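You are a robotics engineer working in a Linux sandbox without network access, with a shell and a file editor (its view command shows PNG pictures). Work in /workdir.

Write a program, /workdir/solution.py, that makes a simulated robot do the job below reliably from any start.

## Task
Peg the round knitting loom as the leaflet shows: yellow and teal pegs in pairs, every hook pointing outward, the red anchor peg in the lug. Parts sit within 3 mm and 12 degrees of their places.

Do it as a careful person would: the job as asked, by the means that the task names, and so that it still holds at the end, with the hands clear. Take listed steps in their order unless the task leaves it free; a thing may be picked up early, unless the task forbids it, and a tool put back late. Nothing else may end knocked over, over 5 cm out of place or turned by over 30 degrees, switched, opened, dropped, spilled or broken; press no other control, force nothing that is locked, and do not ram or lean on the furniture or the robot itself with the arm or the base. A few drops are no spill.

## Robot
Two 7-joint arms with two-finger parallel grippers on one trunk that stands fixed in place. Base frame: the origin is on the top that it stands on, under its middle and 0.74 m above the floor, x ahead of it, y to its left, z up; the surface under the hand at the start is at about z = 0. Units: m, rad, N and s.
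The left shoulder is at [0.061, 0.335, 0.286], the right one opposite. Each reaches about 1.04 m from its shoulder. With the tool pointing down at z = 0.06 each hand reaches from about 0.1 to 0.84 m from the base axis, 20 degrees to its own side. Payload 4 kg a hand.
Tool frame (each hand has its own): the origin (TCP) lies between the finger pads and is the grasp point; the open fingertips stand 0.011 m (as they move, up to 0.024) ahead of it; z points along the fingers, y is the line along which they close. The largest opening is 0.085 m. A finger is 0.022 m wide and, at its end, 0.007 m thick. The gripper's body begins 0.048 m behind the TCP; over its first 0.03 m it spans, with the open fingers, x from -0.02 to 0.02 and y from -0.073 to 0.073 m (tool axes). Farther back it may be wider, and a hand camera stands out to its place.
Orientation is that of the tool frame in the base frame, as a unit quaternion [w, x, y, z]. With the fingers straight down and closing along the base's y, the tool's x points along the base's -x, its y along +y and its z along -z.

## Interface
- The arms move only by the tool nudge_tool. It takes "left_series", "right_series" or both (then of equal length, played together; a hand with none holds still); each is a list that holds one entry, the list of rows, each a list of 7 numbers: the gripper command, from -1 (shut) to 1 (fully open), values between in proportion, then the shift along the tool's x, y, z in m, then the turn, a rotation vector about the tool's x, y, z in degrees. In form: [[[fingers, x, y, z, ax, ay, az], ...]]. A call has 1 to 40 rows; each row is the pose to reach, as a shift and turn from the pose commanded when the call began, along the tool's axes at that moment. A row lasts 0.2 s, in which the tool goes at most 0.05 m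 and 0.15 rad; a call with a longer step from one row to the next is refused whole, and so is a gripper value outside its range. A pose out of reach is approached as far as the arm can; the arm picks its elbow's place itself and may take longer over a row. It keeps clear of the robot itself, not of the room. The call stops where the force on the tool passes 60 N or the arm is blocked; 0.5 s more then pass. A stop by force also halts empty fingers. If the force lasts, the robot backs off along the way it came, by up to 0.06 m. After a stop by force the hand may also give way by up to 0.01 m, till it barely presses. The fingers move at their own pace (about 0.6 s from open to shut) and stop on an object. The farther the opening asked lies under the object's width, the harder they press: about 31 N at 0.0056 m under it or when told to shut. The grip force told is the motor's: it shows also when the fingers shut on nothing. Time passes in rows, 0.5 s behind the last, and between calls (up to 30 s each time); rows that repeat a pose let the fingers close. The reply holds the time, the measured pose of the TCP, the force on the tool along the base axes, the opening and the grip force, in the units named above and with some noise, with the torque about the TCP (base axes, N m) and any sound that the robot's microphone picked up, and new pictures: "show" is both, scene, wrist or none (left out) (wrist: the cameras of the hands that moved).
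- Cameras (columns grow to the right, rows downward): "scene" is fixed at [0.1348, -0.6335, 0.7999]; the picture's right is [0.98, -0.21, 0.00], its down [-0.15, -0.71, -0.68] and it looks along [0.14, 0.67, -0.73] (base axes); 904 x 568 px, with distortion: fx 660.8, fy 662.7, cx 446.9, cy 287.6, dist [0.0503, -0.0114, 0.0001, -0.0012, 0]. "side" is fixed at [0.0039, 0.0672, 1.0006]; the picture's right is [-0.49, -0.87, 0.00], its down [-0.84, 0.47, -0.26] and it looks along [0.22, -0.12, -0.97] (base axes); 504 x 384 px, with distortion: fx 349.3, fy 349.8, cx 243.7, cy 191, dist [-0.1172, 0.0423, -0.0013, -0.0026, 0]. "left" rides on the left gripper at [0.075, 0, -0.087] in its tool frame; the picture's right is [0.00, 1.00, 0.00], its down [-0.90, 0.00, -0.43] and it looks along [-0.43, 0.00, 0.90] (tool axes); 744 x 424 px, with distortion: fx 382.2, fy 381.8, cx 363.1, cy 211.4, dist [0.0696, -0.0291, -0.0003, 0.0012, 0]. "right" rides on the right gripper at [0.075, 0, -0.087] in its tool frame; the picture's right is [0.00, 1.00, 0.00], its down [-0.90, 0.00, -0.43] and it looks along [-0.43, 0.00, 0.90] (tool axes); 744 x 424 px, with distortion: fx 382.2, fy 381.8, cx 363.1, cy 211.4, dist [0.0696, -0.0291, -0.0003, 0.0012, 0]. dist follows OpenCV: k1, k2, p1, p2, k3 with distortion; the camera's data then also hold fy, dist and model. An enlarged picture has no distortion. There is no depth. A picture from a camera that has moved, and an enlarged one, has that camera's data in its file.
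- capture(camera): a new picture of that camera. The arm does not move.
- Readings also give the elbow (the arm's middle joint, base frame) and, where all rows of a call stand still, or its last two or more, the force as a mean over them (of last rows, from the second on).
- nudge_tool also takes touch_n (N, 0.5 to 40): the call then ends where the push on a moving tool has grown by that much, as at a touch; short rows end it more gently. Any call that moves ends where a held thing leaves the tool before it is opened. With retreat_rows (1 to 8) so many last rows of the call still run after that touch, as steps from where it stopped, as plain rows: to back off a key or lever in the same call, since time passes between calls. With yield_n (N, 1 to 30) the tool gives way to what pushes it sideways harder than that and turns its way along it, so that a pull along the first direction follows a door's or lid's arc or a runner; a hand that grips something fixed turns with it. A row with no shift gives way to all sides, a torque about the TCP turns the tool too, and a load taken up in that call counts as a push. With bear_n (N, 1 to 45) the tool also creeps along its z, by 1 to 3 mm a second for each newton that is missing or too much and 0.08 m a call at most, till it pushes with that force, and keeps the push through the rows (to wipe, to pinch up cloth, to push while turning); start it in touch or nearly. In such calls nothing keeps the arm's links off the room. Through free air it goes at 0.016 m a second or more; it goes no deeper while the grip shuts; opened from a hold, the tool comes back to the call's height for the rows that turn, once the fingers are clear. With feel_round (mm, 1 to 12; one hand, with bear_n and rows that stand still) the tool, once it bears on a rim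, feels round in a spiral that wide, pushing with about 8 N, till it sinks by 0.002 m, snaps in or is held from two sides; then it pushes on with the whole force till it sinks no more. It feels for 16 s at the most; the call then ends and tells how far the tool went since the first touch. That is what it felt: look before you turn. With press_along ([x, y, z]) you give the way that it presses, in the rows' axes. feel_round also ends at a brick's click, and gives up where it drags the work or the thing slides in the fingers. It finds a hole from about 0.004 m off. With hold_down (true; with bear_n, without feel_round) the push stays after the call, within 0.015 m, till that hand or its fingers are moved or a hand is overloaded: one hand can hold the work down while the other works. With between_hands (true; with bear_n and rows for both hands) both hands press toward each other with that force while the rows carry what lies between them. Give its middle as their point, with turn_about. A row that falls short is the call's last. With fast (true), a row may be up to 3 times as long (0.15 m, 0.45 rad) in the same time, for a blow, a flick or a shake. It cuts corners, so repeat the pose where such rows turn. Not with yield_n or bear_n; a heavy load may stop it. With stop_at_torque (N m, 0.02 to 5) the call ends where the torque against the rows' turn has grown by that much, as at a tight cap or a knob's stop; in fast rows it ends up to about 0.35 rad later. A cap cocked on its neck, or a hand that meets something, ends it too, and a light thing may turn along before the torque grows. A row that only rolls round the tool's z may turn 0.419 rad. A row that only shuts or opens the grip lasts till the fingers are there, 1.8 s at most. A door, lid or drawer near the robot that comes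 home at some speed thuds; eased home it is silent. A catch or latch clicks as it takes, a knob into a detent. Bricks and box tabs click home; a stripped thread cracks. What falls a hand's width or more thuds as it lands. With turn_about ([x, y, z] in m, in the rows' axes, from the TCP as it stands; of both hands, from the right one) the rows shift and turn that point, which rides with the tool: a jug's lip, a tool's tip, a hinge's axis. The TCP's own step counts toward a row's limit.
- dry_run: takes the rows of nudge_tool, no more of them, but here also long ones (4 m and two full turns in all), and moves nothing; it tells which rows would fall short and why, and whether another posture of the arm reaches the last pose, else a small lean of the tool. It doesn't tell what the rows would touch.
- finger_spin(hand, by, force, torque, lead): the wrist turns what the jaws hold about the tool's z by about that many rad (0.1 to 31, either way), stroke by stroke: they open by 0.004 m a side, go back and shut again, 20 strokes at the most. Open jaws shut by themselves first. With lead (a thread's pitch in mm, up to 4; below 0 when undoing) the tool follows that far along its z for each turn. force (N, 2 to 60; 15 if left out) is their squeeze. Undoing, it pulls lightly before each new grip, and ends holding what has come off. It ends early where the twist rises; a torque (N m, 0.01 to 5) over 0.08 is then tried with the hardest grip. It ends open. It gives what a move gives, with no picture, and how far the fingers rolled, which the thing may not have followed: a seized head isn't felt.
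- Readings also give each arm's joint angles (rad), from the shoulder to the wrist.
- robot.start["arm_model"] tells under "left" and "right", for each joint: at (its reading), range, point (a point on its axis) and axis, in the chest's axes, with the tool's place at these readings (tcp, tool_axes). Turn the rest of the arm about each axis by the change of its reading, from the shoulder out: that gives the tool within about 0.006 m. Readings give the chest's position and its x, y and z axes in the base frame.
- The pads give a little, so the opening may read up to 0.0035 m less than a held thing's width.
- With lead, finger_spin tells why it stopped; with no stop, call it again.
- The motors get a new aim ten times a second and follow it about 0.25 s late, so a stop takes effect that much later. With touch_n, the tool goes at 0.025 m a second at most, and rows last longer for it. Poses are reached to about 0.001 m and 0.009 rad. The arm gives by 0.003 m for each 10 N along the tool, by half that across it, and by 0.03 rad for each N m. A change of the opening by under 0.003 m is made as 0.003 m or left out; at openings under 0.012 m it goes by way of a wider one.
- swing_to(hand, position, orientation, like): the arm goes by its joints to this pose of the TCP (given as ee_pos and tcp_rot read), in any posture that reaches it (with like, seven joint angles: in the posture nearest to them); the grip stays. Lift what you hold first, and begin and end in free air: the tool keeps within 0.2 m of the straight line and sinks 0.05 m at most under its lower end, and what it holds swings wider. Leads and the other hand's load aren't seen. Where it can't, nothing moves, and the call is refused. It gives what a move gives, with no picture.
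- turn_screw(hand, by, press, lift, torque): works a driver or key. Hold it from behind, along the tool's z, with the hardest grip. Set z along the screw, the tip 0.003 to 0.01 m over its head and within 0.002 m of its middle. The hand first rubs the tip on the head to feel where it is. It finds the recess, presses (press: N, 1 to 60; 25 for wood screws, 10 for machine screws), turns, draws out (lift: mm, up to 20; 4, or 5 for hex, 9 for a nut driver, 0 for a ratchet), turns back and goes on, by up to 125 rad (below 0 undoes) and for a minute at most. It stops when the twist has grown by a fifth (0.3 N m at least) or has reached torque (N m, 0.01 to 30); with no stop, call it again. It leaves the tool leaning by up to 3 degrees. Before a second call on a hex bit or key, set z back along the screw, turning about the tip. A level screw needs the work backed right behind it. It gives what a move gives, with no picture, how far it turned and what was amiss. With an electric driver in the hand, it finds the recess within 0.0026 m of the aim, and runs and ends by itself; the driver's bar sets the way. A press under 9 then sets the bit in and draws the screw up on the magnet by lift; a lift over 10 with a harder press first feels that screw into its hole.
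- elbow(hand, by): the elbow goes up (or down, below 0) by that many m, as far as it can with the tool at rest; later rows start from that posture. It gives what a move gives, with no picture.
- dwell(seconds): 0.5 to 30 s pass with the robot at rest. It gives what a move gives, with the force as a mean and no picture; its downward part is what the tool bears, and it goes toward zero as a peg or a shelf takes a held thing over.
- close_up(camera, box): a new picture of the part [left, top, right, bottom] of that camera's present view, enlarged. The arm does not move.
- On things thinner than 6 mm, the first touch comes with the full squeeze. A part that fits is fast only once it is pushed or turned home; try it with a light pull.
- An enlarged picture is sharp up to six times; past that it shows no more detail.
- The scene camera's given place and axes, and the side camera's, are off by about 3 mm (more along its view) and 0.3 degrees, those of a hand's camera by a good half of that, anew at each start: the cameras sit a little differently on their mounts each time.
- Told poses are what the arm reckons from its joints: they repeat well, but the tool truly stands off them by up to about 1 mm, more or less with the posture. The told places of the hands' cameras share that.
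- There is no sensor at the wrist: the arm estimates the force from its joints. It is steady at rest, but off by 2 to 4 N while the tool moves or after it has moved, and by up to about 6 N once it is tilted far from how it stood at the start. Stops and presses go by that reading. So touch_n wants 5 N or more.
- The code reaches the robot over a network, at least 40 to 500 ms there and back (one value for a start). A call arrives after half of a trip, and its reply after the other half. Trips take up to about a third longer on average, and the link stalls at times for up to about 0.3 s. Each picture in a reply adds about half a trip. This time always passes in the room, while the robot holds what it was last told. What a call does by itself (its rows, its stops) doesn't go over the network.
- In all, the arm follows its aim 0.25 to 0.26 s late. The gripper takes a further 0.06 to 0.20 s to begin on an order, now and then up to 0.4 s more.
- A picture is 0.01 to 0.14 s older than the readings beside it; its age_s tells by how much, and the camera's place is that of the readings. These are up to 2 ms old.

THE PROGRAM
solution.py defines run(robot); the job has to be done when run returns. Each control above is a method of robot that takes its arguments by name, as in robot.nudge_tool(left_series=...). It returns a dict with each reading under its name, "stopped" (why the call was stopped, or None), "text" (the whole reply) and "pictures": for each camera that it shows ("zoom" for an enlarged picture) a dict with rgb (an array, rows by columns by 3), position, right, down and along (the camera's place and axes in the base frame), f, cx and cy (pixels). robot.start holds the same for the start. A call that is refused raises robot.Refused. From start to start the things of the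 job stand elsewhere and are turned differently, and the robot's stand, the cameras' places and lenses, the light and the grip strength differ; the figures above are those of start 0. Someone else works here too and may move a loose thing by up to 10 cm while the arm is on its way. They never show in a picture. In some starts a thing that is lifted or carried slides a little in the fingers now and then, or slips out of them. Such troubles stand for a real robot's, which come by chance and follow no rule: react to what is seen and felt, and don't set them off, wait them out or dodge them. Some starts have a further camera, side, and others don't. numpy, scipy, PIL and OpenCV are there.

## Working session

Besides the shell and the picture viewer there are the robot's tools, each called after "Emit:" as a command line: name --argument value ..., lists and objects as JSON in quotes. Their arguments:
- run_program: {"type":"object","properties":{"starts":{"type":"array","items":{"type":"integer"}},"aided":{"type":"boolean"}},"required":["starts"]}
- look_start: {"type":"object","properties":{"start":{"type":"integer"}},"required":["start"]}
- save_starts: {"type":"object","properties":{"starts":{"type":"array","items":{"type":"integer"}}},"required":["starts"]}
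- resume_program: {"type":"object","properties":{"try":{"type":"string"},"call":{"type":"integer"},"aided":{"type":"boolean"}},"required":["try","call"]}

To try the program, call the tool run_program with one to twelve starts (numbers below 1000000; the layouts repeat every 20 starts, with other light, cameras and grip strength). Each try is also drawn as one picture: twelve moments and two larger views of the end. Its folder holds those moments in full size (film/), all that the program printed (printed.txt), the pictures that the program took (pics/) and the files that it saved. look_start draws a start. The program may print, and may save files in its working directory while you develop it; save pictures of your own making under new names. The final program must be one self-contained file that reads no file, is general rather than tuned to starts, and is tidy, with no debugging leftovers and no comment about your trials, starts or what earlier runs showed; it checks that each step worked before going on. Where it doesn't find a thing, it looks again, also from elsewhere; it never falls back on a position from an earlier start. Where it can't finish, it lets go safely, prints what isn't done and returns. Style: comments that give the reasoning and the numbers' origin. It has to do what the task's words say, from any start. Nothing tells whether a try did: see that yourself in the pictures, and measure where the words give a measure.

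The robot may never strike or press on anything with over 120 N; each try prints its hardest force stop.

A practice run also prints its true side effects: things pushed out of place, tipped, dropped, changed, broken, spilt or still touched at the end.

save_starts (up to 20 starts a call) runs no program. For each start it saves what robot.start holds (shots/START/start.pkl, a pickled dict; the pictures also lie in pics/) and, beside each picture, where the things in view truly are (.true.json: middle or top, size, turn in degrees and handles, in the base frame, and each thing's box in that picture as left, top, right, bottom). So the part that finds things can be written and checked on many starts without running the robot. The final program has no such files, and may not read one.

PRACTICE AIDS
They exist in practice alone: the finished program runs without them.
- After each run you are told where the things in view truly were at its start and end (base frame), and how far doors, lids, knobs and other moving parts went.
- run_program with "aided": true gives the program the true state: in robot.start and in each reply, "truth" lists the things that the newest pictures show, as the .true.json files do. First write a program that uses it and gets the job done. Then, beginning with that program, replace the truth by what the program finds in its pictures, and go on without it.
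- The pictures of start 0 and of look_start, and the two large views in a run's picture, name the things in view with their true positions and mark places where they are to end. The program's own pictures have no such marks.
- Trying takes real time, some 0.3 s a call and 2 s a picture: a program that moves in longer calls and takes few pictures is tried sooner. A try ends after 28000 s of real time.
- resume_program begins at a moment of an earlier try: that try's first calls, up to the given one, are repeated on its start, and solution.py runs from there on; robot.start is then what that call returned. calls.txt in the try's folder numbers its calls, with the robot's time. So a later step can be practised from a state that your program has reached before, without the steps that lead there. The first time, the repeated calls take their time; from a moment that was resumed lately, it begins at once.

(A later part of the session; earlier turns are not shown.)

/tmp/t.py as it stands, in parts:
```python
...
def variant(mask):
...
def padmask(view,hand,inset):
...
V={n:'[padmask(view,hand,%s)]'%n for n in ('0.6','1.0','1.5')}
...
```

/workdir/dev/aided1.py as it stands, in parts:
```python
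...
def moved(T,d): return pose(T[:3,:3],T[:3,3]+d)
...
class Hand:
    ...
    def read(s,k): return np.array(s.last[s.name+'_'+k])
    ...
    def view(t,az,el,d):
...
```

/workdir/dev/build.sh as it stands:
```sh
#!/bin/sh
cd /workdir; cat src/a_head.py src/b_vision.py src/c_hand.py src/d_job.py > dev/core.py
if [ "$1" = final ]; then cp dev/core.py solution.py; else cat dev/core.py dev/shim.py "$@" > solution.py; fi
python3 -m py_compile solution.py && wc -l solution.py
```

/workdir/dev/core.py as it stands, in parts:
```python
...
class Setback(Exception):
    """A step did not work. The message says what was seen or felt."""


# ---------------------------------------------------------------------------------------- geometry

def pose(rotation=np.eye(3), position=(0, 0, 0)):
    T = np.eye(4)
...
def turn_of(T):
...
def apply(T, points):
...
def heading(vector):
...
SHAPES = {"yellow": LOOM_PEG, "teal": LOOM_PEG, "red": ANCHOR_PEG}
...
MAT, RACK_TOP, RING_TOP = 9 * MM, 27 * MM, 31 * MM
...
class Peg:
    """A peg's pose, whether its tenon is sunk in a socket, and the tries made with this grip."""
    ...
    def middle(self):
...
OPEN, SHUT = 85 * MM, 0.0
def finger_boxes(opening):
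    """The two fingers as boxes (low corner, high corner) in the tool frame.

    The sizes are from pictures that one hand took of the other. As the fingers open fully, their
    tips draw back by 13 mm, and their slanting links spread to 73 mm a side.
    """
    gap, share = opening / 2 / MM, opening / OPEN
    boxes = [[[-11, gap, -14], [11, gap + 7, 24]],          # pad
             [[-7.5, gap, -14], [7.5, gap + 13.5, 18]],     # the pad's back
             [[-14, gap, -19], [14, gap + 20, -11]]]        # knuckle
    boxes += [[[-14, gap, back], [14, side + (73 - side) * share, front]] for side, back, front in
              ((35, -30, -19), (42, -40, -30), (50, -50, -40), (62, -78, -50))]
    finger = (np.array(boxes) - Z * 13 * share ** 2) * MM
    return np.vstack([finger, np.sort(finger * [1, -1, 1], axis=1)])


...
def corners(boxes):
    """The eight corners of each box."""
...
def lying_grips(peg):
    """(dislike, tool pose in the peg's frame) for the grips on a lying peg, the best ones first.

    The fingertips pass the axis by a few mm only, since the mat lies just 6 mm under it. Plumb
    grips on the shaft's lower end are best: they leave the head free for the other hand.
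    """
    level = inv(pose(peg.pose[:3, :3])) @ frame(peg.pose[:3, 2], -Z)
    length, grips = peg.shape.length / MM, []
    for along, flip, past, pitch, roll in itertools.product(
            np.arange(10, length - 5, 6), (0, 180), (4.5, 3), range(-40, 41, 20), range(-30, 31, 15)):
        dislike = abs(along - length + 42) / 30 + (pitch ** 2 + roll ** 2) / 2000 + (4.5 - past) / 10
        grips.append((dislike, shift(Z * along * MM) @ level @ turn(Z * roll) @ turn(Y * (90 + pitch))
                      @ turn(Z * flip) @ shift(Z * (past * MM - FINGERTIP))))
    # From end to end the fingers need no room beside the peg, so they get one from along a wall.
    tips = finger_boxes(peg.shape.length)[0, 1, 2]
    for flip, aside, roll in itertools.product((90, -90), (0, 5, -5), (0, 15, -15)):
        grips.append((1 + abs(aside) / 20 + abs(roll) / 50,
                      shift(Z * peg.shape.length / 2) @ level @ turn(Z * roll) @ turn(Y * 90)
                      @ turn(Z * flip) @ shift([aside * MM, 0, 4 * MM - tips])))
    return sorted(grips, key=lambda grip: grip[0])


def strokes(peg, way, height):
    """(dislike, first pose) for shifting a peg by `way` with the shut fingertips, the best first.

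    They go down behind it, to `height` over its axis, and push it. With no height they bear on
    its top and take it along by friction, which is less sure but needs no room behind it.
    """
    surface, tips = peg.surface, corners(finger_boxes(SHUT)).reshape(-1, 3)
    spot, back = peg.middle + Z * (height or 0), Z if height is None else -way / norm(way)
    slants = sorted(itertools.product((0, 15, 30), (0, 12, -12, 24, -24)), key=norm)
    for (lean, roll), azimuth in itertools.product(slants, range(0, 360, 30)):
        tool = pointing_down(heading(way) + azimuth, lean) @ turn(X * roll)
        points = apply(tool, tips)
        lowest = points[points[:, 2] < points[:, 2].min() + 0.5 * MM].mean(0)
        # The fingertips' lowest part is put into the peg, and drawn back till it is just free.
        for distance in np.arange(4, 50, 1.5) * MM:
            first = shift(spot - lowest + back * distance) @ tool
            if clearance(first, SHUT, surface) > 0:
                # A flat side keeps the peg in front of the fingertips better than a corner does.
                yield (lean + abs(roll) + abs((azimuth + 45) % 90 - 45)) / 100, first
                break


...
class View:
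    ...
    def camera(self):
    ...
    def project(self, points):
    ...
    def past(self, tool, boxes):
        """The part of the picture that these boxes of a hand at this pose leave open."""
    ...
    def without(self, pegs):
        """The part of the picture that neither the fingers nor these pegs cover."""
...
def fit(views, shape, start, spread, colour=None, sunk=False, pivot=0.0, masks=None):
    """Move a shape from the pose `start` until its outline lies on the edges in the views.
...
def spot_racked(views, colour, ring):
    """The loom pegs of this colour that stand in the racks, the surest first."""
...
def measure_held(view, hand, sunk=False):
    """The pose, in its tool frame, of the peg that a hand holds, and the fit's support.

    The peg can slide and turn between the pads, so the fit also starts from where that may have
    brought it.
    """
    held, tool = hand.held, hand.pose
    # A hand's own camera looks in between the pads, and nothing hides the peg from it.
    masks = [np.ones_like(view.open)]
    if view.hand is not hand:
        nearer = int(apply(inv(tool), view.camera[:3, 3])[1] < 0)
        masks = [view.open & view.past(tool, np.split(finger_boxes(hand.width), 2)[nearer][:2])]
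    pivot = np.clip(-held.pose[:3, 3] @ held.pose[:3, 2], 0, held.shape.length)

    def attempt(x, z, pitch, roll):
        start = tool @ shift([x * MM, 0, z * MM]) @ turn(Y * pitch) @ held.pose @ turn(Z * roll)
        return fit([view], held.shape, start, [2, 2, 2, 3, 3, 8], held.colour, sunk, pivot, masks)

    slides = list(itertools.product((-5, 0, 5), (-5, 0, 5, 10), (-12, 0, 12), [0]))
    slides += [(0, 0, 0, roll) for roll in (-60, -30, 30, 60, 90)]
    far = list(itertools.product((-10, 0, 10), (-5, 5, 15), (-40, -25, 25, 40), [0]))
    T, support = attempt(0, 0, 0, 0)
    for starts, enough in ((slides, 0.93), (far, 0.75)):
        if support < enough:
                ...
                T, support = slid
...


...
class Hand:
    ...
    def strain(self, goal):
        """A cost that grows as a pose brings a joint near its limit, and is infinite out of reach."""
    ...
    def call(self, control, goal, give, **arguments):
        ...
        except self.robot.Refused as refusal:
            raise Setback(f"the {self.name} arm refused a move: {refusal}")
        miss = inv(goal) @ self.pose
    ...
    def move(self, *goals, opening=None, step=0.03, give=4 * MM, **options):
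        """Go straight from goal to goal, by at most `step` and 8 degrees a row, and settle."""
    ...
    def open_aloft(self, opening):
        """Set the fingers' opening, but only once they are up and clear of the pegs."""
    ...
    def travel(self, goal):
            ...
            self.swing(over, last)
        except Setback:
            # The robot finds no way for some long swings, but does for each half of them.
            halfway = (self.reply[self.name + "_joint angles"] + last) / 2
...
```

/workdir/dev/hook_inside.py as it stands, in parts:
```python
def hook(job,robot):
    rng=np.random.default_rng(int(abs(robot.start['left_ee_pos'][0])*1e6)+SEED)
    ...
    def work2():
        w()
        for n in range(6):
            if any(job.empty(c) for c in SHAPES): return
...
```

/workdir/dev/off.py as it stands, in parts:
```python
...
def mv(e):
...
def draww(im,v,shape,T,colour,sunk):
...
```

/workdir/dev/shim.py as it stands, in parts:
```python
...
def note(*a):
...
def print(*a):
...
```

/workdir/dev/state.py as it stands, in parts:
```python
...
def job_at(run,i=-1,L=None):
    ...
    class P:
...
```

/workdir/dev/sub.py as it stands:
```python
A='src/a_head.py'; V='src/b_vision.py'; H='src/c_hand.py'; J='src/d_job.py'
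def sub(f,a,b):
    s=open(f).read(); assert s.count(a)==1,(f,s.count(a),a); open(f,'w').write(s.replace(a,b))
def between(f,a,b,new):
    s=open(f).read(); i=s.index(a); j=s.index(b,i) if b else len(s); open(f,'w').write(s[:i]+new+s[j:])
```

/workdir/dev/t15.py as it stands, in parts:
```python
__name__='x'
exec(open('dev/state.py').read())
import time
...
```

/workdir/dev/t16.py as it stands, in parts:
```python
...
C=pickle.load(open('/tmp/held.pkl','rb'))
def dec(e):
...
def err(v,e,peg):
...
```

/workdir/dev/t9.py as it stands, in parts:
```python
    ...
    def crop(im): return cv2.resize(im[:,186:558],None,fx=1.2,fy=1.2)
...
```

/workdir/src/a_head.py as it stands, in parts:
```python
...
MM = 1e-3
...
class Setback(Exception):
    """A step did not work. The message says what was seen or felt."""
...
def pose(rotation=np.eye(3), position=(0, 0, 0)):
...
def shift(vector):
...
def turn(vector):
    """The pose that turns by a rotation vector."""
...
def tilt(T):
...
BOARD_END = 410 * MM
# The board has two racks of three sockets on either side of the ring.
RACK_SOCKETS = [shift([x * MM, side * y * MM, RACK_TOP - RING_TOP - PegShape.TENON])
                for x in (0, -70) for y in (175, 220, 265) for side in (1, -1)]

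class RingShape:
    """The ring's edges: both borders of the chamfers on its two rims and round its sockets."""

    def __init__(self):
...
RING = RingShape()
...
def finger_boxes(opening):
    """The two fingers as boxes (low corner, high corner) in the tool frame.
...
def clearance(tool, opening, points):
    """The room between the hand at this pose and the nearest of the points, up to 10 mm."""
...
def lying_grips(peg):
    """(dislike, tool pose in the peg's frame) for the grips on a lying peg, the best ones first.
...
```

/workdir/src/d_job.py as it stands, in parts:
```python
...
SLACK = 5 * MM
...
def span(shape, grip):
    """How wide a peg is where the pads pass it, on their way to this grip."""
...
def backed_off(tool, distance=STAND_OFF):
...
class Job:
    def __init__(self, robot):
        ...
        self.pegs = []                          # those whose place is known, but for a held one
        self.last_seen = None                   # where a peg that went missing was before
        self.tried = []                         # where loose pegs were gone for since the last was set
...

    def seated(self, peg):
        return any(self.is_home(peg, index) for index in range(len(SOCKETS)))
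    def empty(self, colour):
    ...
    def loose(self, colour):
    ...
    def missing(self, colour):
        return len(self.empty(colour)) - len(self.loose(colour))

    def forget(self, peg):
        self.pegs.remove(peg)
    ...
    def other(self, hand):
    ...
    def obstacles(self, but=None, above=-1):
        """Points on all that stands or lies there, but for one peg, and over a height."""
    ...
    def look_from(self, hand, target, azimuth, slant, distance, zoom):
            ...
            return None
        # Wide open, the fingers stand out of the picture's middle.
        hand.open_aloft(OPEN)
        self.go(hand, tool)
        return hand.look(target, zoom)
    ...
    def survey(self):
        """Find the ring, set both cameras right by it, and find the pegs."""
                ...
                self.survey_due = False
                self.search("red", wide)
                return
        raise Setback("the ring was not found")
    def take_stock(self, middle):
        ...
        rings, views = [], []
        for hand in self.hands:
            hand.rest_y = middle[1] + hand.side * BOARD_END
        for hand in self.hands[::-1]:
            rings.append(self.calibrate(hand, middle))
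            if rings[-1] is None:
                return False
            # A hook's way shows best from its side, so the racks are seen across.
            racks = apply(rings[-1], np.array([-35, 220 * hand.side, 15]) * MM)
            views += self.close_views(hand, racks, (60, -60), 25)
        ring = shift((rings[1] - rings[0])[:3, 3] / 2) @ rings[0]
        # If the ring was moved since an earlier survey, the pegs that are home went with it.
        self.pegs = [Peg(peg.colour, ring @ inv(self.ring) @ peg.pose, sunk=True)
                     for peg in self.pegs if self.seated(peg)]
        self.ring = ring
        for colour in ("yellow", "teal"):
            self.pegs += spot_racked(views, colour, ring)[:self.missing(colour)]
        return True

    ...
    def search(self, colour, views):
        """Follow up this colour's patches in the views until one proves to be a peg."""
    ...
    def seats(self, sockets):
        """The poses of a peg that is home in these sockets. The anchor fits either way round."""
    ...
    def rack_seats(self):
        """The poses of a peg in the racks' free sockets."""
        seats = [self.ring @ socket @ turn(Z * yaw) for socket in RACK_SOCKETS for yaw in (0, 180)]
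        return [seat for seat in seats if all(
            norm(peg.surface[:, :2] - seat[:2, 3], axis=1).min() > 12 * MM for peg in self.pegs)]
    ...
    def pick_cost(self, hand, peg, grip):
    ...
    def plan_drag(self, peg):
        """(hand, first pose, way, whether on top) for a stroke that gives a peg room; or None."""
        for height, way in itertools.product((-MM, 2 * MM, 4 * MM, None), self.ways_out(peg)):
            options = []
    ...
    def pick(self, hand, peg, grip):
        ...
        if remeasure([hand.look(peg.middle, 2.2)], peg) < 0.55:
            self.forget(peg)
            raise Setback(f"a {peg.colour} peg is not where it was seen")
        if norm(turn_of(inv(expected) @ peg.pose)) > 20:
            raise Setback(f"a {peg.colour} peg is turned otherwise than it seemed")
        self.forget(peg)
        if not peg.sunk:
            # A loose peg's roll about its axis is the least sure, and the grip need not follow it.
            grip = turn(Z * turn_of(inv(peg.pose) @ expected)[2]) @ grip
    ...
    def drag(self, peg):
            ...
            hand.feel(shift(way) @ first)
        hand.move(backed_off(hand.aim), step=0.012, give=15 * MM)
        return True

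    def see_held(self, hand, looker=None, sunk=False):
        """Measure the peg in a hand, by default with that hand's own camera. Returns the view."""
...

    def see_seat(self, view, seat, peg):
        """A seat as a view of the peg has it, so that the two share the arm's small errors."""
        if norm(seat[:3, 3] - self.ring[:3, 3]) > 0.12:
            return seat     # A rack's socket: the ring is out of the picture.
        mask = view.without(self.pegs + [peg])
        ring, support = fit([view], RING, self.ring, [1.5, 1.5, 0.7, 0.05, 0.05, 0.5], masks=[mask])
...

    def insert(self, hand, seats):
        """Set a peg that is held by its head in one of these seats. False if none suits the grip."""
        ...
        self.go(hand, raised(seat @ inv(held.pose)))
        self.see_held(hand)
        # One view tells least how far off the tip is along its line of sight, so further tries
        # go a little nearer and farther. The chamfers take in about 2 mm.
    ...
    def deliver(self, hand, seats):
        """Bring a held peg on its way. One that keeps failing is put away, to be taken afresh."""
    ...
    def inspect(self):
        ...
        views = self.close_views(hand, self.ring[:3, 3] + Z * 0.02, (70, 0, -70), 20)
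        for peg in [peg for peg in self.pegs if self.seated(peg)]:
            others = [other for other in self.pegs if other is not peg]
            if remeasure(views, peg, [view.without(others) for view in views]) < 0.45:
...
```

```bash
cd /workdir; cat > /tmp/v.py <<'E'
sys_argv=None
import sys; sys.argv=sys.argv[:1]
exec(open('/tmp/t.py').read())
mh=variant(V['1.0']); ims=[]
for run,i,e1,e2 in C:
    if (run,i) in [('011_start10',89),('012_start13',59),('018_start15',55),('018_start17',79)]:
        peg=Peg(*e1['held'])
        for e in (e1,e2):
            e=dec(e); v=mv(e); v.hand.held=peg; p0=peg.pose; peg.pose,s=mh(v,v.hand); D=inv(p0)@peg.pose; print(run,D[:3,3]*1e3,turn_of(D),round(s,2),np.array(err(v,e,peg)))
        T=e['pose']@peg.pose; a=img(v); b=draww(img(v),v,peg.shape,T,peg.colour,False); b[padmask(v,v.hand,1)==0]//=2
        u=v.project(apply(T,Z*.034)); crop=lambda im: cv2.resize(cv2.getRectSubPix(im,(200,280),(float(u[0]),float(u[1]))),None,fx=1.4,fy=1.4)
        ims.append(np.vstack([crop(a),crop(b)]))
cv2.imwrite('pics/a.jpg',np.hstack(ims))
E
python3 /tmp/v.py
```

```text
011_start10 [ 0.17 -0.18 -0.25] [-0.22 -0.45 -0.28] 0.82 [-5.03 -0.37]
011_start10 [ 1.31 -0.71 -0.51] [-0.82 -2.18  0.5 ] 0.87 [-4.6   1.05]
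012_start13 [-0.41 -0.02 -0.93] [ 0.01 -0.42  1.67] 0.91 [ 0.82 -1.43]
012_start13 [0.26 0.02 0.32] [-0.04 -0.06 -0.66] 0.97 [1.91 1.26]
018_start15 [2.07 0.07 2.89] [ 0.31  2.25 -1.22] 0.97 [1.33 2.04]
018_start15 [0.14 0.02 0.29] [-0.    0.17 -0.33] 0.97 [ 2.14 -0.43]
018_start17 [ 0.46 -0.03  0.5 ] [ 0.06  0.92 -0.78] 0.98 [-2.07  0.07]
018_start17 [-0.43 -0.01 -0.31] [-0.18 -0.14 -1.3 ] 0.97 [-3.28 -0.62]
```

View /workdir/pics/a.jpg

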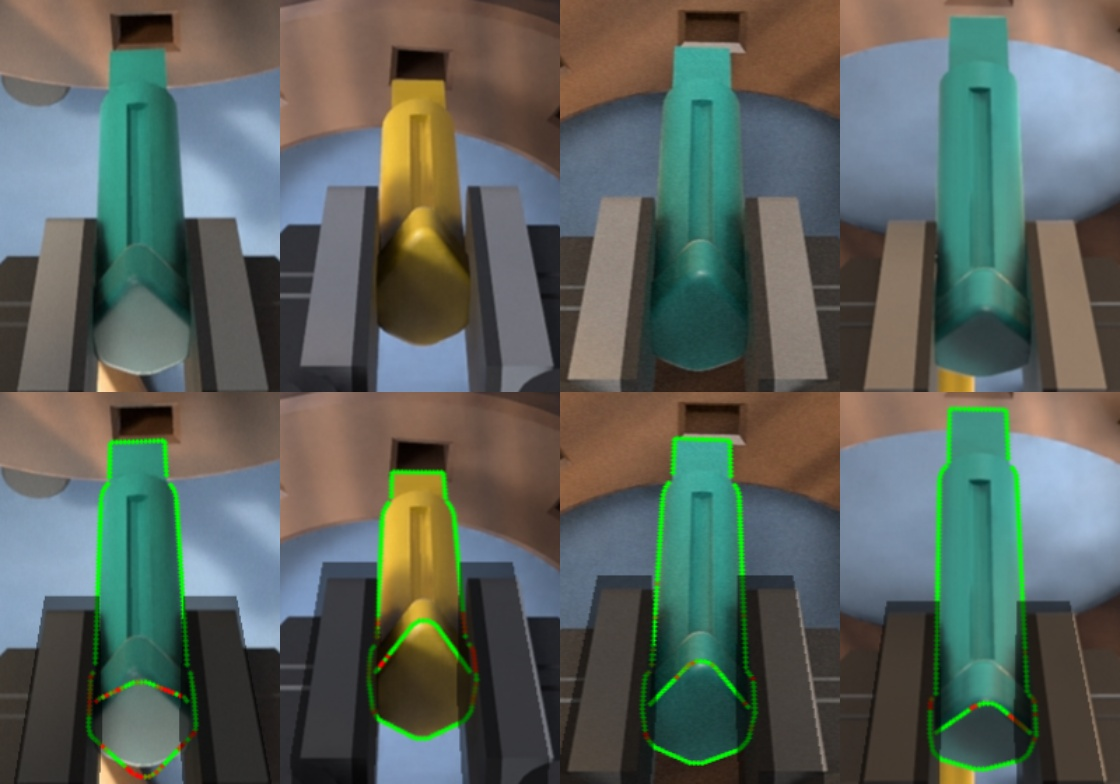

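```bash
cd /workdir; cat > /tmp/e.py <<'E'
exec(open('dev/sub.py').read())
sub(V,'''    # A hand's own camera looks in between the pads, and nothing hides the peg from it.
    masks = [np.ones_like(view.open)]
    if view.hand is not hand:
        nearer = int(apply(inv(tool), view.camera[:3, 3])[1] < 0)
        masks = [view.open & view.past(tool, np.split(finger_boxes(hand.width), 2)[nearer][:2])]
''','''    if view.hand is hand:
        # The pads take on the peg's colour and would widen it, so edges within 1 mm are left out.
        masks = [view.past(tool, [finger[0] for finger in np.split(finger_boxes(hand.width - 2 * MM), 2)])]
    else:
        nearer = int(apply(inv(tool), view.camera[:3, 3])[1] < 0)
        masks = [view.open & view.past(tool, np.split(finger_boxes(hand.width), 2)[nearer][:2])]
''')
sub(V,"masks = [view.past(tool, [finger[0] for finger in np.split(finger_boxes(hand.width - 2 * MM), 2)])]","pads = np.array(np.split(finger_boxes(hand.width - 2 * MM), 2))[:, 0]\n        masks = [view.past(tool, pads)]")
sub(V,"(-60, -30, 30, 60, 90)]","(-60, -30, 30, 60, 90, 180)]")
sub(J,'''        ring = shift((rings[1] - rings[0])[:3, 3] / 2) @ rings[0]
        # If the ring was moved since an earlier survey, the pegs that are home went with it.
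        self.pegs = [Peg(peg.colour, ring @ inv(self.ring) @ peg.pose, sunk=True)
                     for peg in self.pegs if self.seated(peg)]
        self.ring = ring
        for colour in ("yellow", "teal"):
            self.pegs += spot_racked(views, colour, ring)[:self.missing(colour)]
''','''        self.pegs = list(filter(self.seated, self.pegs))
        self.follow(shift((rings[1] - rings[0])[:3, 3] / 2) @ rings[0])
        for colour in ("yellow", "teal"):
            self.pegs += spot_racked(views, colour, self.ring)[:self.missing(colour)]
''')
sub(J,'''    def forget(self, peg):''','''    def follow(self, ring):
        """Note the ring's pose. If it has moved, the pegs that are home went with it."""
        for peg in list(filter(self.seated, self.pegs)):
            peg.pose = ring @ inv(self.ring) @ peg.pose
        self.ring = ring

    def forget(self, peg):''')
between(J,'    def see_seat(self, view, seat, peg):','    def insert(','''    def see_ring(self, views, pegs):
        """The ring's pose as these views have it. It has 2 mm of play between its posts."""
        ring, support = fit(views, RING, self.ring, [1.5, 1.5, 0.7, 0.05, 0.05, 0.5],
                            masks=[view.without(pegs) for view in views])
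        self.survey_due = support < 0.55
        if self.survey_due:
            raise Setback("the ring is not where it was seen")
        return ring

    def see_seat(self, view, seat, peg):
        """A seat as a view of the peg has it, so that the two share the arm's small errors."""
        if norm(seat[:3, 3] - self.ring[:3, 3]) > 0.12:
            return seat     # A rack's socket: the ring is out of the picture.
        return self.see_ring([view], self.pegs + [peg]) @ inv(self.ring) @ seat

''')
sub(J,'''        for peg in [peg for peg in self.pegs if self.seated(peg)]:
            others''','''        self.follow(self.see_ring(views, self.pegs))
        for peg in list(filter(self.seated, self.pegs)):
            others''')
sub(J,'''        seats = [self.ring @ socket @ turn(Z * yaw) for socket in RACK_SOCKETS for yaw in (0, 180)]
''','''        seats = [socket @ turn(Z * yaw) for socket in self.vacated for yaw in (0, 180)]
''')
sub(J,'''        self.last_seen = None                   #''','''        self.vacated = []                       # the poses that pegs had in the racks
        self.last_seen = None                   #''')
sub(J,'''        if not peg.sunk:
            # A loose peg's roll''','''        if peg.sunk and not self.in_ring(peg.pose):
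            self.vacated.append(peg.pose)
        if not peg.sunk:
            # A loose peg's roll''')
sub(J,'''        if norm(seat[:3, 3] - self.ring[:3, 3]) > 0.12:
            return seat     # A rack's socket: the ring is out of the picture.
''','''        if not self.in_ring(seat):
            return seat
''')
sub(J,'''    def seated(self, peg):''','''    def in_ring(self, seat):
        """Whether a socket is the ring's (up to 92 mm from its middle) and not a rack's."""
        return norm(seat[:3, 3] - self.ring[:3, 3]) < 0.12

    def seated(self, peg):''')
between(A,"# The board has two racks of three sockets on either side of the ring.","\n\nclass RingShape","")
E
python3 /tmp/e.py; sed -n '/^# Heights over/,/^class RingShape/p' src/a_head.py; cat > /tmp/t.py <<'E'
__name__='x'
exec(open('dev/state.py').read())
job,L=job_at('023_start6'); peg=[p for p in job.pegs if not p.sunk][0]; c=job.ring[:3,3]
print((peg.middle-c)*1e3,peg.pose[:3,2],peg.pose[:3,0],(peg.pose[:3,3]-c)*1e3)
R=[]
for d,g in lying_grips(peg):
    tool=peg.pose@g; op=span(peg.shape,g)+SLACK; P=job.obstacles(peg)
    R.append((clearance(tool,op,P)*1e3,clearance(tool,op,P[P[:,2]>.04])*1e3,op*1e3,(g[:3,3]+g[:3,2]*.0195)[2]*1e3,180-tilt(tool),[h.strain(tool) for h in job.hands]))
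for r in sorted(R,key=lambda r:-r[0])[:10]: print(np.array(r[:5]),np.array(r[5]))
E
python3 /tmp/t.py
```

```text
# Heights over the table: the board's mat, the racks' tops and the ring's top.
MAT, RACK_TOP, RING_TOP = 9 * MM, 27 * MM, 31 * MM
RING_OUTER, RING_INNER = 78, 50
BOARD_END = 410 * MM


class RingShape:
[ 13.46 -27.28  -4.94] [ 0.65 -0.57  0.51] [-0.38  0.34  0.86] [ -5.32 -10.87 -19.74]
[-1.67 -1.67 17.   28.51 17.23] [0.1 0. ]
[-1.67 -1.67 17.   28.51 17.23] [0.1 0. ]
[-1.79 -1.79 17.   34.   17.23] [0.09 0.  ]
[-1.79 -1.79 17.   34.   17.23] [0.09 0.  ]
[-2.06 -2.06 17.   16.51 17.23] [0.17 0.  ]
[-2.06 -2.06 17.   16.51 17.23] [0.17 0.  ]
[-2.14 -2.14 17.   34.51 17.23] [0.09 0.  ]
[-2.14 -2.14 17.   34.51 17.23] [0.09 0.  ]
[-2.2  -2.2  19.06 46.   33.83] [inf  0.]
[-2.2  -2.2  19.06 46.   33.83] [inf  0.]
```

```bash
cd /workdir; cat > /tmp/e.py <<'E'
exec(open('dev/sub.py').read())
sub(A,'''    boxes += [[[-14, gap, back], [14, side + (73 - side) * share, front]] for side, back, front in
              ((35, -30, -19), (42, -40, -30), (50, -50, -40), (62, -78, -50))]
''','''    links = [(-19, 0), (-25, 31.5), (-30, 35), (-35, 38.5), (-40, 42), (-45, 46), (-50, 50), (-78, 62)]
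    boxes += [[[-14, gap, back], [14, side + (73 - side) * share, front]]
              for (front, _), (back, side) in itertools.pairwise(links)]
''')
sub(A,'''            np.arange(10, length - 5, 6), (0, 180), (4.5, 3), range(-40, 41, 20), range(-30, 31, 15)):
        dislike = abs(along - length + 42) / 30 + (pitch ** 2 + roll ** 2) / 2000 + (4.5 - past) / 10
''','''            np.arange(10, length - 5, 6), (0, 180), (4.5, 3), range(-50, 51, 10), range(-32, 33, 8)):
        dislike = abs(along - length + 42) / 30 + (pitch ** 2 + roll ** 2) / 2000 + (4.5 - past) / 10
        # Every other slant comes late, so that the first grips differ more from each other.
        dislike += bool(pitch % 20 or roll % 16)
''')
sub(A,'''    spot, back = peg.middle + Z * (height or 0), Z if height is None else -way / norm(way)
''','''    ahead = way / norm(way)
    spots, back = [peg.middle + ahead * k * MM for k in (-3, 8)], Z
    if height is not None:
        spots, back = [peg.middle + Z * height], -ahead
''')
sub(A,"for (lean, roll), azimuth in itertools.product(slants, range(0, 360, 30)):","for spot, (lean, roll), azimuth in itertools.product(spots, slants, range(0, 360, 30)):")
E
python3 /tmp/e.py; python3 /tmp/t.py | head -4;  cat > dev/t15.py <<'E'
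__name__='x'
exec(open('dev/state.py').read())
import time
job,L=job_at('020_start19'); job.pegs=[p for p in job.pegs if p.sunk]; full=list(job.pegs); c=job.ring[:3,3]
rng=np.random.default_rng(int(sys.argv[1])); t0=time.time()
for n in range(int(sys.argv[2])):
    colour=['red','teal'][n%2]; sh=SHAPES[colour]; lean=sys.argv[3]=='lean'
    job.pegs=list(full)
    if colour=='teal': job.pegs.remove([p for p in full if p.colour=='teal'][rng.integers(6)])
    tree=KDTree(job.obstacles(above=MAT+MM))
    while 1:
        xy=rng.uniform(-.04,.04,2); T=shift([*(c[:2]+xy),MAT+(7 if colour=='red' else 6.3)*MM])@turn(Z*rng.uniform(0,360))@turn(Y*(81 if colour=='red' else 89))@turn(Z*(0 if colour=='red' else 90))@shift(-Z*sh.length/2)
        if lean: T=shift([*(c[:2]+xy),MAT+2*MM])@turn(Z*rng.uniform(0,360))@turn(Y*rng.uniform(35,65))
        peg=Peg(colour,T); s=peg.surface; r=norm(s[:,:2]-c[:2],axis=1)
        if not lean and .047<r.max()<.0498: break
        if lean and not ((r>.05)&(s[:,2]<.030)).any() and .0005<tree.query(s)[0].min()<.0015 and ((r>.048)&(s[:,2]<.033)).any(): break
    job.pegs.append(peg); out=[]; t=time.time()
    for k in range(4):
        r=peg.middle-c; out.append('R%.0f a%.0f t%.0f'%(norm(r[:2])*1e3,abs((heading(r)-heading(peg.pose[:3,2])+90)%180-90),tilt(peg.pose)))
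        if any(job.pick_cost(h,peg,g)<np.inf for _,g in lying_grips(peg) for h in job.hands[:1]): out.append('GRIP'); break
        p=job.plan_drag(peg)
        if p is None: out.append('NONE'); break
        w=p[2]; low=apply(p[1],corners(finger_boxes(SHUT)))[...,2].min()
        out.append('%s z%.0f t%.0f'%('top' if p[3] else 'push',low*1e3,180-tilt(p[1]))); peg.pose=shift(w*(0.5 if p[3] else 1))@peg.pose
        if lean: break
    print(colour,*out,'%.0fs'%(time.time()-t),flush=True)
E
timeout 500 python3 dev/t15.py 0 20 lean > /tmp/a0 & timeout 500 python3 dev/t15.py 1 16 wall > /tmp/a1; wait; cat /tmp/a0 /tmp/a1
```

```text
[ 13.46 -27.28  -4.94] [ 0.65 -0.57  0.51] [-0.38  0.34  0.86] [ -5.32 -10.87 -19.74]
[ 4.26  4.39 17.   22.26 21.98] [inf  0.]
[ 4.26  4.39 17.   22.26 21.98] [inf  0.]
[ 3.35  4.21 17.   16.51 12.89] [0.16 0.  ]
red R37 a28 t44 GRIP 1s
teal R26 a4 t57 GRIP 0s
red R35 a22 t44 GRIP 1s
teal R40 a58 t48 GRIP 2s
red R42 a55 t36 GRIP 2s
teal R46 a37 t37 top z53 t0 19s
red R34 a47 t46 GRIP 0s
teal R39 a13 t49 GRIP 1s
red R41 a62 t41 top z49 t0 16s
teal R46 a54 t37 top z53 t15 16s
red R36 a67 t45 top z46 t0 16s
teal R40 a43 t49 GRIP 1s
red R39 a76 t42 top z49 t0 13s
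teal R42 a57 t48 top z43 t15 15s
red R38 a20 t42 GRIP 1s
teal R40 a35 t49 GRIP 0s
red R31 a66 t65 top z31 t0 17s
teal R43 a48 t44 GRIP 0s
red R40 a58 t42 top z48 t0 14s
teal R34 a72 t59 GRIP 1s
red R27 a33 t81 GRIP 4s
teal R29 a74 t89 top z22 t12 R17 a68 t89 GRIP 24s
red R28 a41 t81 top z29 t0 R16 a43 t81 GRIP 22s
teal R18 a13 t89 GRIP 0s
red R27 a16 t81 top z29 t0 R15 a12 t81 GRIP 21s
teal R19 a14 t89 GRIP 0s
red R25 a11 t81 GRIP 0s
teal R18 a1 t89 GRIP 0s
red R27 a4 t81 GRIP 0s
teal R21 a42 t89 GRIP 4s
red R25 a17 t81 GRIP 0s
teal R28 a88 t89 push z19 t28 R11 a27 t89 GRIP 20s
red R29 a54 t81 top z23 t0 R17 a56 t81 GRIP 22s
teal R27 a86 t89 top z22 t0 R15 a80 t89 GRIP 21s
red R28 a7 t81 GRIP 0s
teal R22 a44 t89 GRIP 4s
```

```bash
cd /workdir; cat > /tmp/e.py <<'E'
exec(open('dev/sub.py').read())
sub(J,"(-MM, 2 * MM, 4 * MM, None)","(-MM, 2.5 * MM, None)")
sub(J,'''        hand.move(backed_off(hand.aim), step=0.012, give=15 * MM)
''','''        hand.move(backed_off(hand.aim), step=0.012, give=15 * MM)
        # Free again, the tool stands at its commanded pose, which a wipe has moved.
        hand.aim = hand.pose
''')
E
python3 /tmp/e.py; grep -B4 -A5 -E "red peg (has shifted in|can't be made)" runs/023_start10/notes.txt | sed 's/array//g; s/np.float64//g' | cut -c1-140
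```

```text
plan 3.3s ('right', 'red', ([306.8, -29.4,  17. ]), 'grip', ([ 0.2, 21. , 16. ]), 90, -110, 'seat', []) t=711
  #94 remeasure red 1.00 [ 0.5 -1.2 -0.2  0.   0.2 -0.5] truth-est [-0.3  0.1  0.2] tilt 82/82 yaw 0
  handover plan 0.4s (([-0.4,  0.8, -0.5]), ([ 0.,  0., 52.]), 25, 0)
  #95 held 0.90 [ 1.2  0.4 -0.5 -1.6 -1.6 90.4] w 12.1 truth-est [ 0.2  0.2 -0. ] tilt 30/29 yaw -89
## Setback: the red peg has shifted in the fingers
  handover plan 0.4s None
## laid down
  #97 remeasure red 0.96 [ 0. -0.  0. -0. -0. -0.] truth-est [ 0.   0.8 -0.4] tilt 82/81 yaw 0
  stray [ 446. -330.   21.] (([ 448. , -329.8,   16.4]), 82, False, (0.96)) 3.4s
plan 0.8s None t=789
--
  #136 remeasure red 0.96 [-0.2  0.6  0.5  0.4 -0.1  1.6] truth-est [-0.7 -0.1 -0.2] tilt 81/81 yaw -56
  handover plan 1.0s (([-0.4, -0.8, -0.5]), ([ 0.,  0., 52.]), 0, 0)
## no swing left [371.6  20.4 241.1] [-0.4 -0.8 -0.5] [286.7  37.1 159. ] travel/go stopped (left hand): the held thing left the tool; the c
  #137 held 0.33 [ 0.4  0.2 -1.8 -1.2 -0.7  1.4] w 0.0 truth-est [  -0.8   16.3 -193.1] tilt 0/30 yaw -31
## Setback: the red peg can't be made out in the fingers
  #139 remeasure red 0.81 [ 0.1  0.1  0.   0.1 -0.1  0.4] truth-est [-0.3  0.9  0.2] tilt 81/81 yaw 41
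  stray [272.  96.  21.] (([269.3,  99.1,  15.8]), 81, False, (0.81)) 3.6s
plan 0.9s None t=1229
  handover plan 0.6s (([-0.4, -0.8, -0.5]), ([ 0.,  0., 52.]), 0, 0)
plan 1.5s ('left', 'red', ([269.3,  99.1,  15.8]), 'grip', ([20.8,  3. , 16. ]), 90, -173, 'seat', []) t=1229
```

```bash
cd /workdir; grep -l "not where" runs/*/notes.txt; cat > /tmp/e.py <<'E'
exec(open('dev/sub.py').read())
sub(A,'''was seen or felt."""
''','''was seen or felt."""


class Refusal(Setback):
    """The robot turned a move down, so nothing has moved."""
''')
sub(H,'raise Setback(f"the {self.name} arm refused a move: {refusal}")','raise Refusal(f"the {self.name} arm refused a move: {refusal}")')
sub(H,'''        except Setback:
            # The robot finds''','''        except Refusal:
            # The robot finds''')
sub(J,'''        # Wide open, the fingers stand out of the picture's middle.
        hand.open_aloft(OPEN)
''','''        if not hand.held:
            # Wide open, the fingers stand out of the picture's middle.
            hand.open_aloft(OPEN)
''')
sub(J,'''        return len(self.empty(colour)) - len(self.loose(colour))
''','''        held = sum(hand.held.colour == colour for hand in self.hands if hand.held)
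        return len(self.empty(colour)) - len(self.loose(colour)) - held
''')
sub(J,'''                self.search("red", wide)
''','''                if self.missing("red"):
                    self.search("red", wide)
''')
sub(J,'''        self.pegs = list(filter(self.seated, self.pegs))
''','''        self.pegs, self.vacated = list(filter(self.seated, self.pegs)), []
''')
sub(J,'''        for hand in self.hands:
            if hand.held:
                self.deliver(hand, self.seats(self.empty(hand.held.colour)))
                return True
        if self.survey_due:
            self.survey()
''','''        if self.survey_due:
            self.survey()
        for hand in self.hands:
            if hand.held:
                self.deliver(hand, self.seats(self.empty(hand.held.colour)))
                return True
''')
sub(J,'''            self.forget(peg)
            raise Setback(f"a {peg.colour} peg is not where it was seen")''','''            self.forget(peg)
            # A peg can't leave a socket by a nudge, so then the whole board may have been moved.
            self.survey_due = peg.sunk
            raise Setback(f"a {peg.colour} peg is not where it was seen")''')
sub(J,'''        self.see_held(hand)
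        # One view tells least''','''        # The socket has to be seen before the peg goes down among its neighbours.
        self.see_seat(self.see_held(hand), seat, Peg(held.colour, hand.pose @ held.pose))
        # One view tells least''')
E
python3 /tmp/e.py; cat > /tmp/t.py <<'E'
__name__='x'
exec(open('dev/t16.py').read())
R=[]
for run,i,e1,e2 in C[::4]:
    e=dec(e1); v=mv(e); pegs=[Peg(*p) for p in e['pegs']]+[Peg(e['held'][0],e['pose']@e['held'][1])]
    T,s=fit([v],RING,e['ring'],[1.5,1.5,.7,.05,.05,.5],masks=[v.without(pegs)]); T2,s2=fit([v],RING,shift([.02,.03,0])@e['ring'],[1.5,1.5,.7,.05,.05,.5],masks=[v.without(pegs)])
    R.append((s,s2,norm(T[:3,3]-e['ring'][:3,3])*1e3,norm(e['pose'][:2,3]-e['ring'][:2,3])*1e3))
R=np.array(R); R=R[R[:,3]<120]; print(len(R),np.percentile(R,[0,2,10,50,90,100],axis=0))
E
python3 /tmp/t.py
```

```text
runs/018_start18/notes.txt
129 [[ 0.    0.    0.   59.84]
 [ 0.    0.    0.   61.5 ]
 [ 0.    0.    0.   63.27]
 [ 0.    0.    0.   64.21]
 [ 0.86  0.12  0.52 67.94]
 [ 1.    0.29  2.44 93.63]]
```

```bash
cd /workdir; cat > /tmp/e.py <<'E'
exec(open('dev/sub.py').read())
sub(J,'''        # The socket has to be seen before the peg goes down among its neighbours.
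        self.see_seat(self.see_held(hand), seat, Peg(held.colour, hand.pose @ held.pose))
''','''        self.see_held(hand)
''')
E
python3 /tmp/e.py; cat > dev/hook_shift.py <<'E'
def hook(job,robot):
    """pretend that the board was moved: shift what the job believes"""
    n=[0]; f=job.fetch; see=job.see_ring; m=[0]
    def move(D):
        job.ring=D@job.ring
        for p in job.pegs: p.pose=D@p.pose
    def fetch(plan):
        n[0]+=1
        if n[0]==3 and plan: move(shift([.02,.022,0])); note('## injected shift')
        if n[0]==14 and plan: plan[1].pose=shift([.03,.05,0])@plan[1].pose; note('## injected peg shift')
        return f(plan)
    def see_ring(views,pegs):
        m[0]+=1
        if m[0]==15: job.survey_due=True; raise Setback('injected ring loss')
        return see(views,pegs)
    job.fetch=fetch; job.see_ring=see_ring
E
cat > /tmp/h.py <<'E'
_h1={}
E
sed 's/^def hook(/def hook_a(/' dev/hook_shift.py > /tmp/ha.py; sed 's/^def hook(/def hook_b(/; s/range(6)/range(4)/' dev/hook_inside.py > /tmp/hb.py; printf 'def hook(j,r): hook_a(j,r); hook_b(j,r)\n' > /tmp/hc.py; sh dev/build.sh /tmp/ha.py /tmp/hb.py /tmp/hc.py
```

```text
1700 solution.py
```

Emit:
run_program --starts '[22,26,30,23]' --aided true

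```text
start 22: the program ran to its end; ended at 681 s after 365 calls; force stops 0; side effects: none; picture: runs/024_start22/film.png
truly, at the start (base frame, m): loom peg middle [0.24, -0.25, 0.042], turned -90.0 degrees; loom peg middle [0.24, 0.145, 0.042], turned -90.0 degrees; loom peg middle [0.31, 0.145, 0.042], turned -90.0 degrees; loom peg middle [0.31, -0.205, 0.042], turned -90.0 degrees; loom peg middle [0.31, 0.235, 0.042], turned -90.0 degrees; loom peg middle [0.31, -0.25, 0.042], turned -90.0 degrees; loom peg middle [0.24, 0.19, 0.042], turned -90.0 degrees; loom peg middle [0.24, -0.205, 0.042], turned -90.0 degrees; loom peg middle [0.31, -0.295, 0.042], turned -90.0 degrees; loom peg middle [0.24, 0.235, 0.042], turned -90.0 degrees; loom peg middle [0.24, -0.295, 0.042], turned -90.0 degrees; loom peg middle [0.31, 0.19, 0.042], turned -90.0 degrees; anchor peg middle [0.44, -0.003, 0.03], turned 174.0 degrees; knitting loom leaflet middle [0.635, -0.03, 0.133], turned -90.0 degrees; loom ring middle [0.298, -0.03, 0.02], turned -90.0 degrees; loom project board middle [0.357, -0.03, 0.014], turned -90.0 degrees
truly, at the end (base frame, m): loom peg middle [0.248, -0.047, 0.046], turned -75.0 degrees; loom peg middle [0.376, -0.047, 0.046], turned 74.0 degrees; loom peg middle [0.248, -0.013, 0.046], turned -105.0 degrees; loom peg middle [0.31, -0.205, 0.042], turned -90.0 degrees; loom peg middle [0.329, 0.034, 0.046], turned 167.0 degrees; loom peg middle [0.359, -0.077, 0.046], turned 45.0 degrees; loom peg middle [0.265, 0.017, 0.046], turned -135.0 degrees; loom peg middle [0.24, -0.205, 0.042], turned -90.0 degrees; loom peg middle [0.266, -0.077, 0.046], turned -45.0 degrees; loom peg middle [0.295, 0.034, 0.046],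 turned -164.0 degrees; loom peg middle [0.329, -0.094, 0.046], turned 15.0 degrees; loom peg middle [0.359, 0.017, 0.046], turned 135.0 degrees; anchor peg middle [0.22, -0.03, 0.038], turned -90.0 degrees; red jumper middle [0.183, -0.699, 0.028], its own corners (two of the hem, then the upper outer ends) [[0.192, -0.606, 0.005], [0.236, -0.811, 0.002], [0.173, -0.72, 0.001], [0.161, -0.707, 0.001]], the middle of its top edge [0.255, -0.723, 0.002], 15% lying open
Setback: a yellow peg is not where it was seen
Not done: 2 teal not set.

start 26: the program ran to its end; ended at 2007 s after 915 calls; force stops 0; side effects: none; picture: runs/024_start26/film.png
truly, at the start (base frame, m): loom peg middle [0.19, -0.15, 0.042], turned -90.0 degrees; loom peg middle [0.19, 0.245, 0.042], turned -90.0 degrees; loom peg middle [0.26, 0.245, 0.042], turned -90.0 degrees; loom peg middle [0.26, -0.105, 0.042], turned -90.0 degrees; loom peg middle [0.26, 0.335, 0.042], turned -90.0 degrees; loom peg middle [0.26, -0.15, 0.042], turned -90.0 degrees; loom peg middle [0.19, 0.29, 0.042], turned -90.0 degrees; loom peg middle [0.19, -0.105, 0.042], turned -90.0 degrees; loom peg middle [0.26, -0.195, 0.042], turned -90.0 degrees; loom peg middle [0.19, 0.335, 0.042], turned -90.0 degrees; loom peg middle [0.19, -0.195, 0.042], turned -90.0 degrees; loom peg middle [0.26, 0.29, 0.042], turned -90.0 degrees; anchor peg middle [0.353, -0.077, 0.03], turned 84.0 degrees; knitting loom leaflet middle [0.585, 0.07, 0.133], turned -90.0 degrees; loom ring middle [0.248, 0.07, 0.02], turned -90.0 degrees; loom project board middle [0.307, 0.07, 0.014], turned -90.0 degrees
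truly, at the end (base frame, m): loom peg middle [0.215, 0.023, 0.046], turned -45.0 degrees; loom peg middle [0.199, 0.053, 0.046], turned -75.0 degrees; loom peg middle [0.198, 0.087, 0.046], turned -104.0 degrees; loom peg middle [0.245, 0.006, 0.046], turned -15.0 degrees; loom peg middle [0.245, 0.134, 0.046], turned -165.0 degrees; loom peg middle [0.326, 0.053, 0.046], turned 75.0 degrees; loom peg middle [0.309, 0.117, 0.046], turned 135.0 degrees; loom peg middle [0.326, 0.087, 0.046], turned 105.0 degrees; loom peg middle [0.309, 0.023, 0.046], turned 45.0 degrees; loom peg middle [0.28, 0.134, 0.046], turned 165.0 degrees; loom peg middle [0.28, 0.006, 0.046], turned 16.0 degrees; loom peg middle [0.215, 0.117, 0.046], turned -135.0 degrees; anchor peg middle [0.17, 0.07, 0.038], turned -90.0 degrees; red jumper middle [0.133, -0.599, 0.028], its own corners (two of the hem, then the upper outer ends) [[0.142, -0.506, 0.005], [0.185, -0.711, 0.002], [0.122, -0.62, 0.001], [0.11, -0.607, 0.001]], the middle of its top edge [0.205, -0.624, 0.002], 15% lying open
Setback: the right arm fell short of a pose
While lifting the hand: stopped in row 3 (right hand): the held thing left the tool; the comma
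Setback: a yellow peg is not where it was seen
Setback: stopped in row 11 (left hand): the held thing left the tool; the comma
Setback: a teal peg is not where it was seen
drag 8.0s ('right', ([ 1., -3., 20.]), ([-13.,  32.,   0.]), True, -68, 0) [276.9  32.4  26.9]
drag 4.5s ('right', ([  6., -14.,   8.]), ([-10.,  23.,   0.]), False, 112, 30) [266.9  47.1  18.1]
Done: all 13 pegs are seen in their sockets.

start 30: the program ran to its end; ended at 1475 s after 690 calls; force stops 0; side effects: none; picture: runs/024_start30/film.png
truly, at the start (base frame, m): loom peg middle [0.24, -0.25, 0.042], turned -90.0 degrees; loom peg middle [0.24, 0.145, 0.042], turned -90.0 degrees; loom peg middle [0.31, 0.145, 0.042], turned -90.0 degrees; loom peg middle [0.31, -0.205, 0.042], turned -90.0 degrees; loom peg middle [0.31, 0.235, 0.042], turned -90.0 degrees; loom peg middle [0.31, -0.25, 0.042], turned -90.0 degrees; loom peg middle [0.24, 0.19, 0.042], turned -90.0 degrees; loom peg middle [0.24, -0.205, 0.042], turned -90.0 degrees; loom peg middle [0.31, -0.295, 0.042], turned -90.0 degrees; loom peg middle [0.24, 0.235, 0.042], turned -90.0 degrees; loom peg middle [0.24, -0.295, 0.042], turned -90.0 degrees; loom peg middle [0.31, 0.19, 0.042], turned -90.0 degrees; anchor peg middle [0.455, 0.002, 0.03], turned -40.0 degrees; knitting loom leaflet middle [0.635, -0.03, 0.133], turned -90.0 degrees; loom project board middle [0.357, -0.03, 0.014], turned -90.0 degrees; loom ring middle [0.298, -0.03, 0.02], turned -90.0 degrees
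truly, at the end (base frame, m): loom peg middle [0.265, -0.077, 0.046], turned -45.0 degrees; loom peg middle [0.329, 0.034, 0.046], turned 166.0 degrees; loom peg middle [0.359, 0.017, 0.046], turned 136.0 degrees; loom peg middle [0.248, -0.013, 0.046], turned -105.0 degrees; loom peg middle [0.376, -0.047, 0.046], turned 75.0 degrees; loom peg middle [0.248, -0.047, 0.046], turned -75.0 degrees; loom peg middle [0.265, 0.017, 0.046], turned -135.0 degrees; loom peg middle [0.329, -0.094, 0.046], turned 14.0 degrees; loom peg middle [0.359, -0.077, 0.046], turned 45.0 degrees; loom peg middle [0.295, 0.034, 0.046], turned -165.0 degrees; loom peg middle [0.376, -0.013, 0.046], turned 105.0 degrees; loom peg middle [0.295, -0.094, 0.046], turned -15.0 degrees; anchor peg middle [0.22, -0.03, 0.038], turned 91.0 degrees; red jumper middle [0.183, -0.699, 0.028], its own corners (two of the hem, then the upper outer ends) [[0.192, -0.606, 0.005], [0.236, -0.811, 0.002], [0.173, -0.72, 0.001], [0.161, -0.707, 0.001]], the middle of its top edge [0.255, -0.723, 0.002], 15% lying open
Setback: a yellow peg is not where it was seen
Setback: a red peg is not where it was seen
laid down
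Done: all 13 pegs are seen in their sockets.

start 23: the program ran to its end; ended at 658 s after 387 calls; force stops 0; side effects: none; picture: runs/024_start23/film.png
truly, at the start (base frame, m): loom peg middle [0.24, -0.25, 0.042], turned -90.0 degrees; loom peg middle [0.24, 0.145, 0.042], turned -90.0 degrees; loom peg middle [0.31, 0.145, 0.042], turned -90.0 degrees; loom peg middle [0.31, -0.205, 0.042], turned -90.0 degrees; loom peg middle [0.31, 0.235, 0.042], turned -90.0 degrees; loom peg middle [0.31, -0.25, 0.042], turned -90.0 degrees; loom peg middle [0.24, 0.19, 0.042], turned -90.0 degrees; loom peg middle [0.24, -0.205, 0.042], turned -90.0 degrees; loom peg middle [0.31, -0.295, 0.042], turned -90.0 degrees; loom peg middle [0.24, 0.235, 0.042], turned -90.0 degrees; loom peg middle [0.24, -0.295, 0.042], turned -90.0 degrees; loom peg middle [0.31, 0.19, 0.042], turned -90.0 degrees; anchor peg middle [0.426, -0.047, 0.03], turned -133.0 degrees; knitting loom leaflet middle [0.635, -0.03, 0.133], turned -90.0 degrees; loom project board middle [0.357, -0.03, 0.014], turned -90.0 degrees; loom ring middle [0.298, -0.03, 0.02], turned -90.0 degrees
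truly, at the end (base frame, m): loom peg middle [0.248, -0.047, 0.046], turned -75.0 degrees; loom peg middle [0.295, 0.034, 0.046], turned -165.0 degrees; loom peg middle [0.376, -0.013, 0.046], turned 105.0 degrees; loom peg middle [0.265, 0.017, 0.046], turned -135.0 degrees; loom peg middle [0.329, 0.034, 0.046], turned 166.0 degrees; loom peg middle [0.359, -0.077, 0.046], turned 45.0 degrees; loom peg middle [0.329, -0.094, 0.046], turned 15.0 degrees; loom peg middle [0.24, -0.205, 0.042], turned -90.0 degrees; loom peg middle [0.265, -0.076, 0.046], turned -45.0 degrees; loom peg middle [0.376, -0.047, 0.046], turned 74.0 degrees; loom peg middle [0.248, -0.013, 0.046], turned -104.0 degrees; loom peg middle [0.359, 0.017, 0.046], turned 135.0 degrees; anchor peg middle [0.22, -0.03, 0.038], turned -89.0 degrees; red jumper middle [0.183, -0.699, 0.028], its own corners (two of the hem, then the upper outer ends) [[0.192, -0.606, 0.005], [0.236, -0.811, 0.002], [0.173, -0.72, 0.001], [0.161, -0.707, 0.001]], the middle of its top edge [0.255, -0.723, 0.002], 15% lying open
Setback: a yellow peg is not where it was seen
Not done: 1 teal not set.
```

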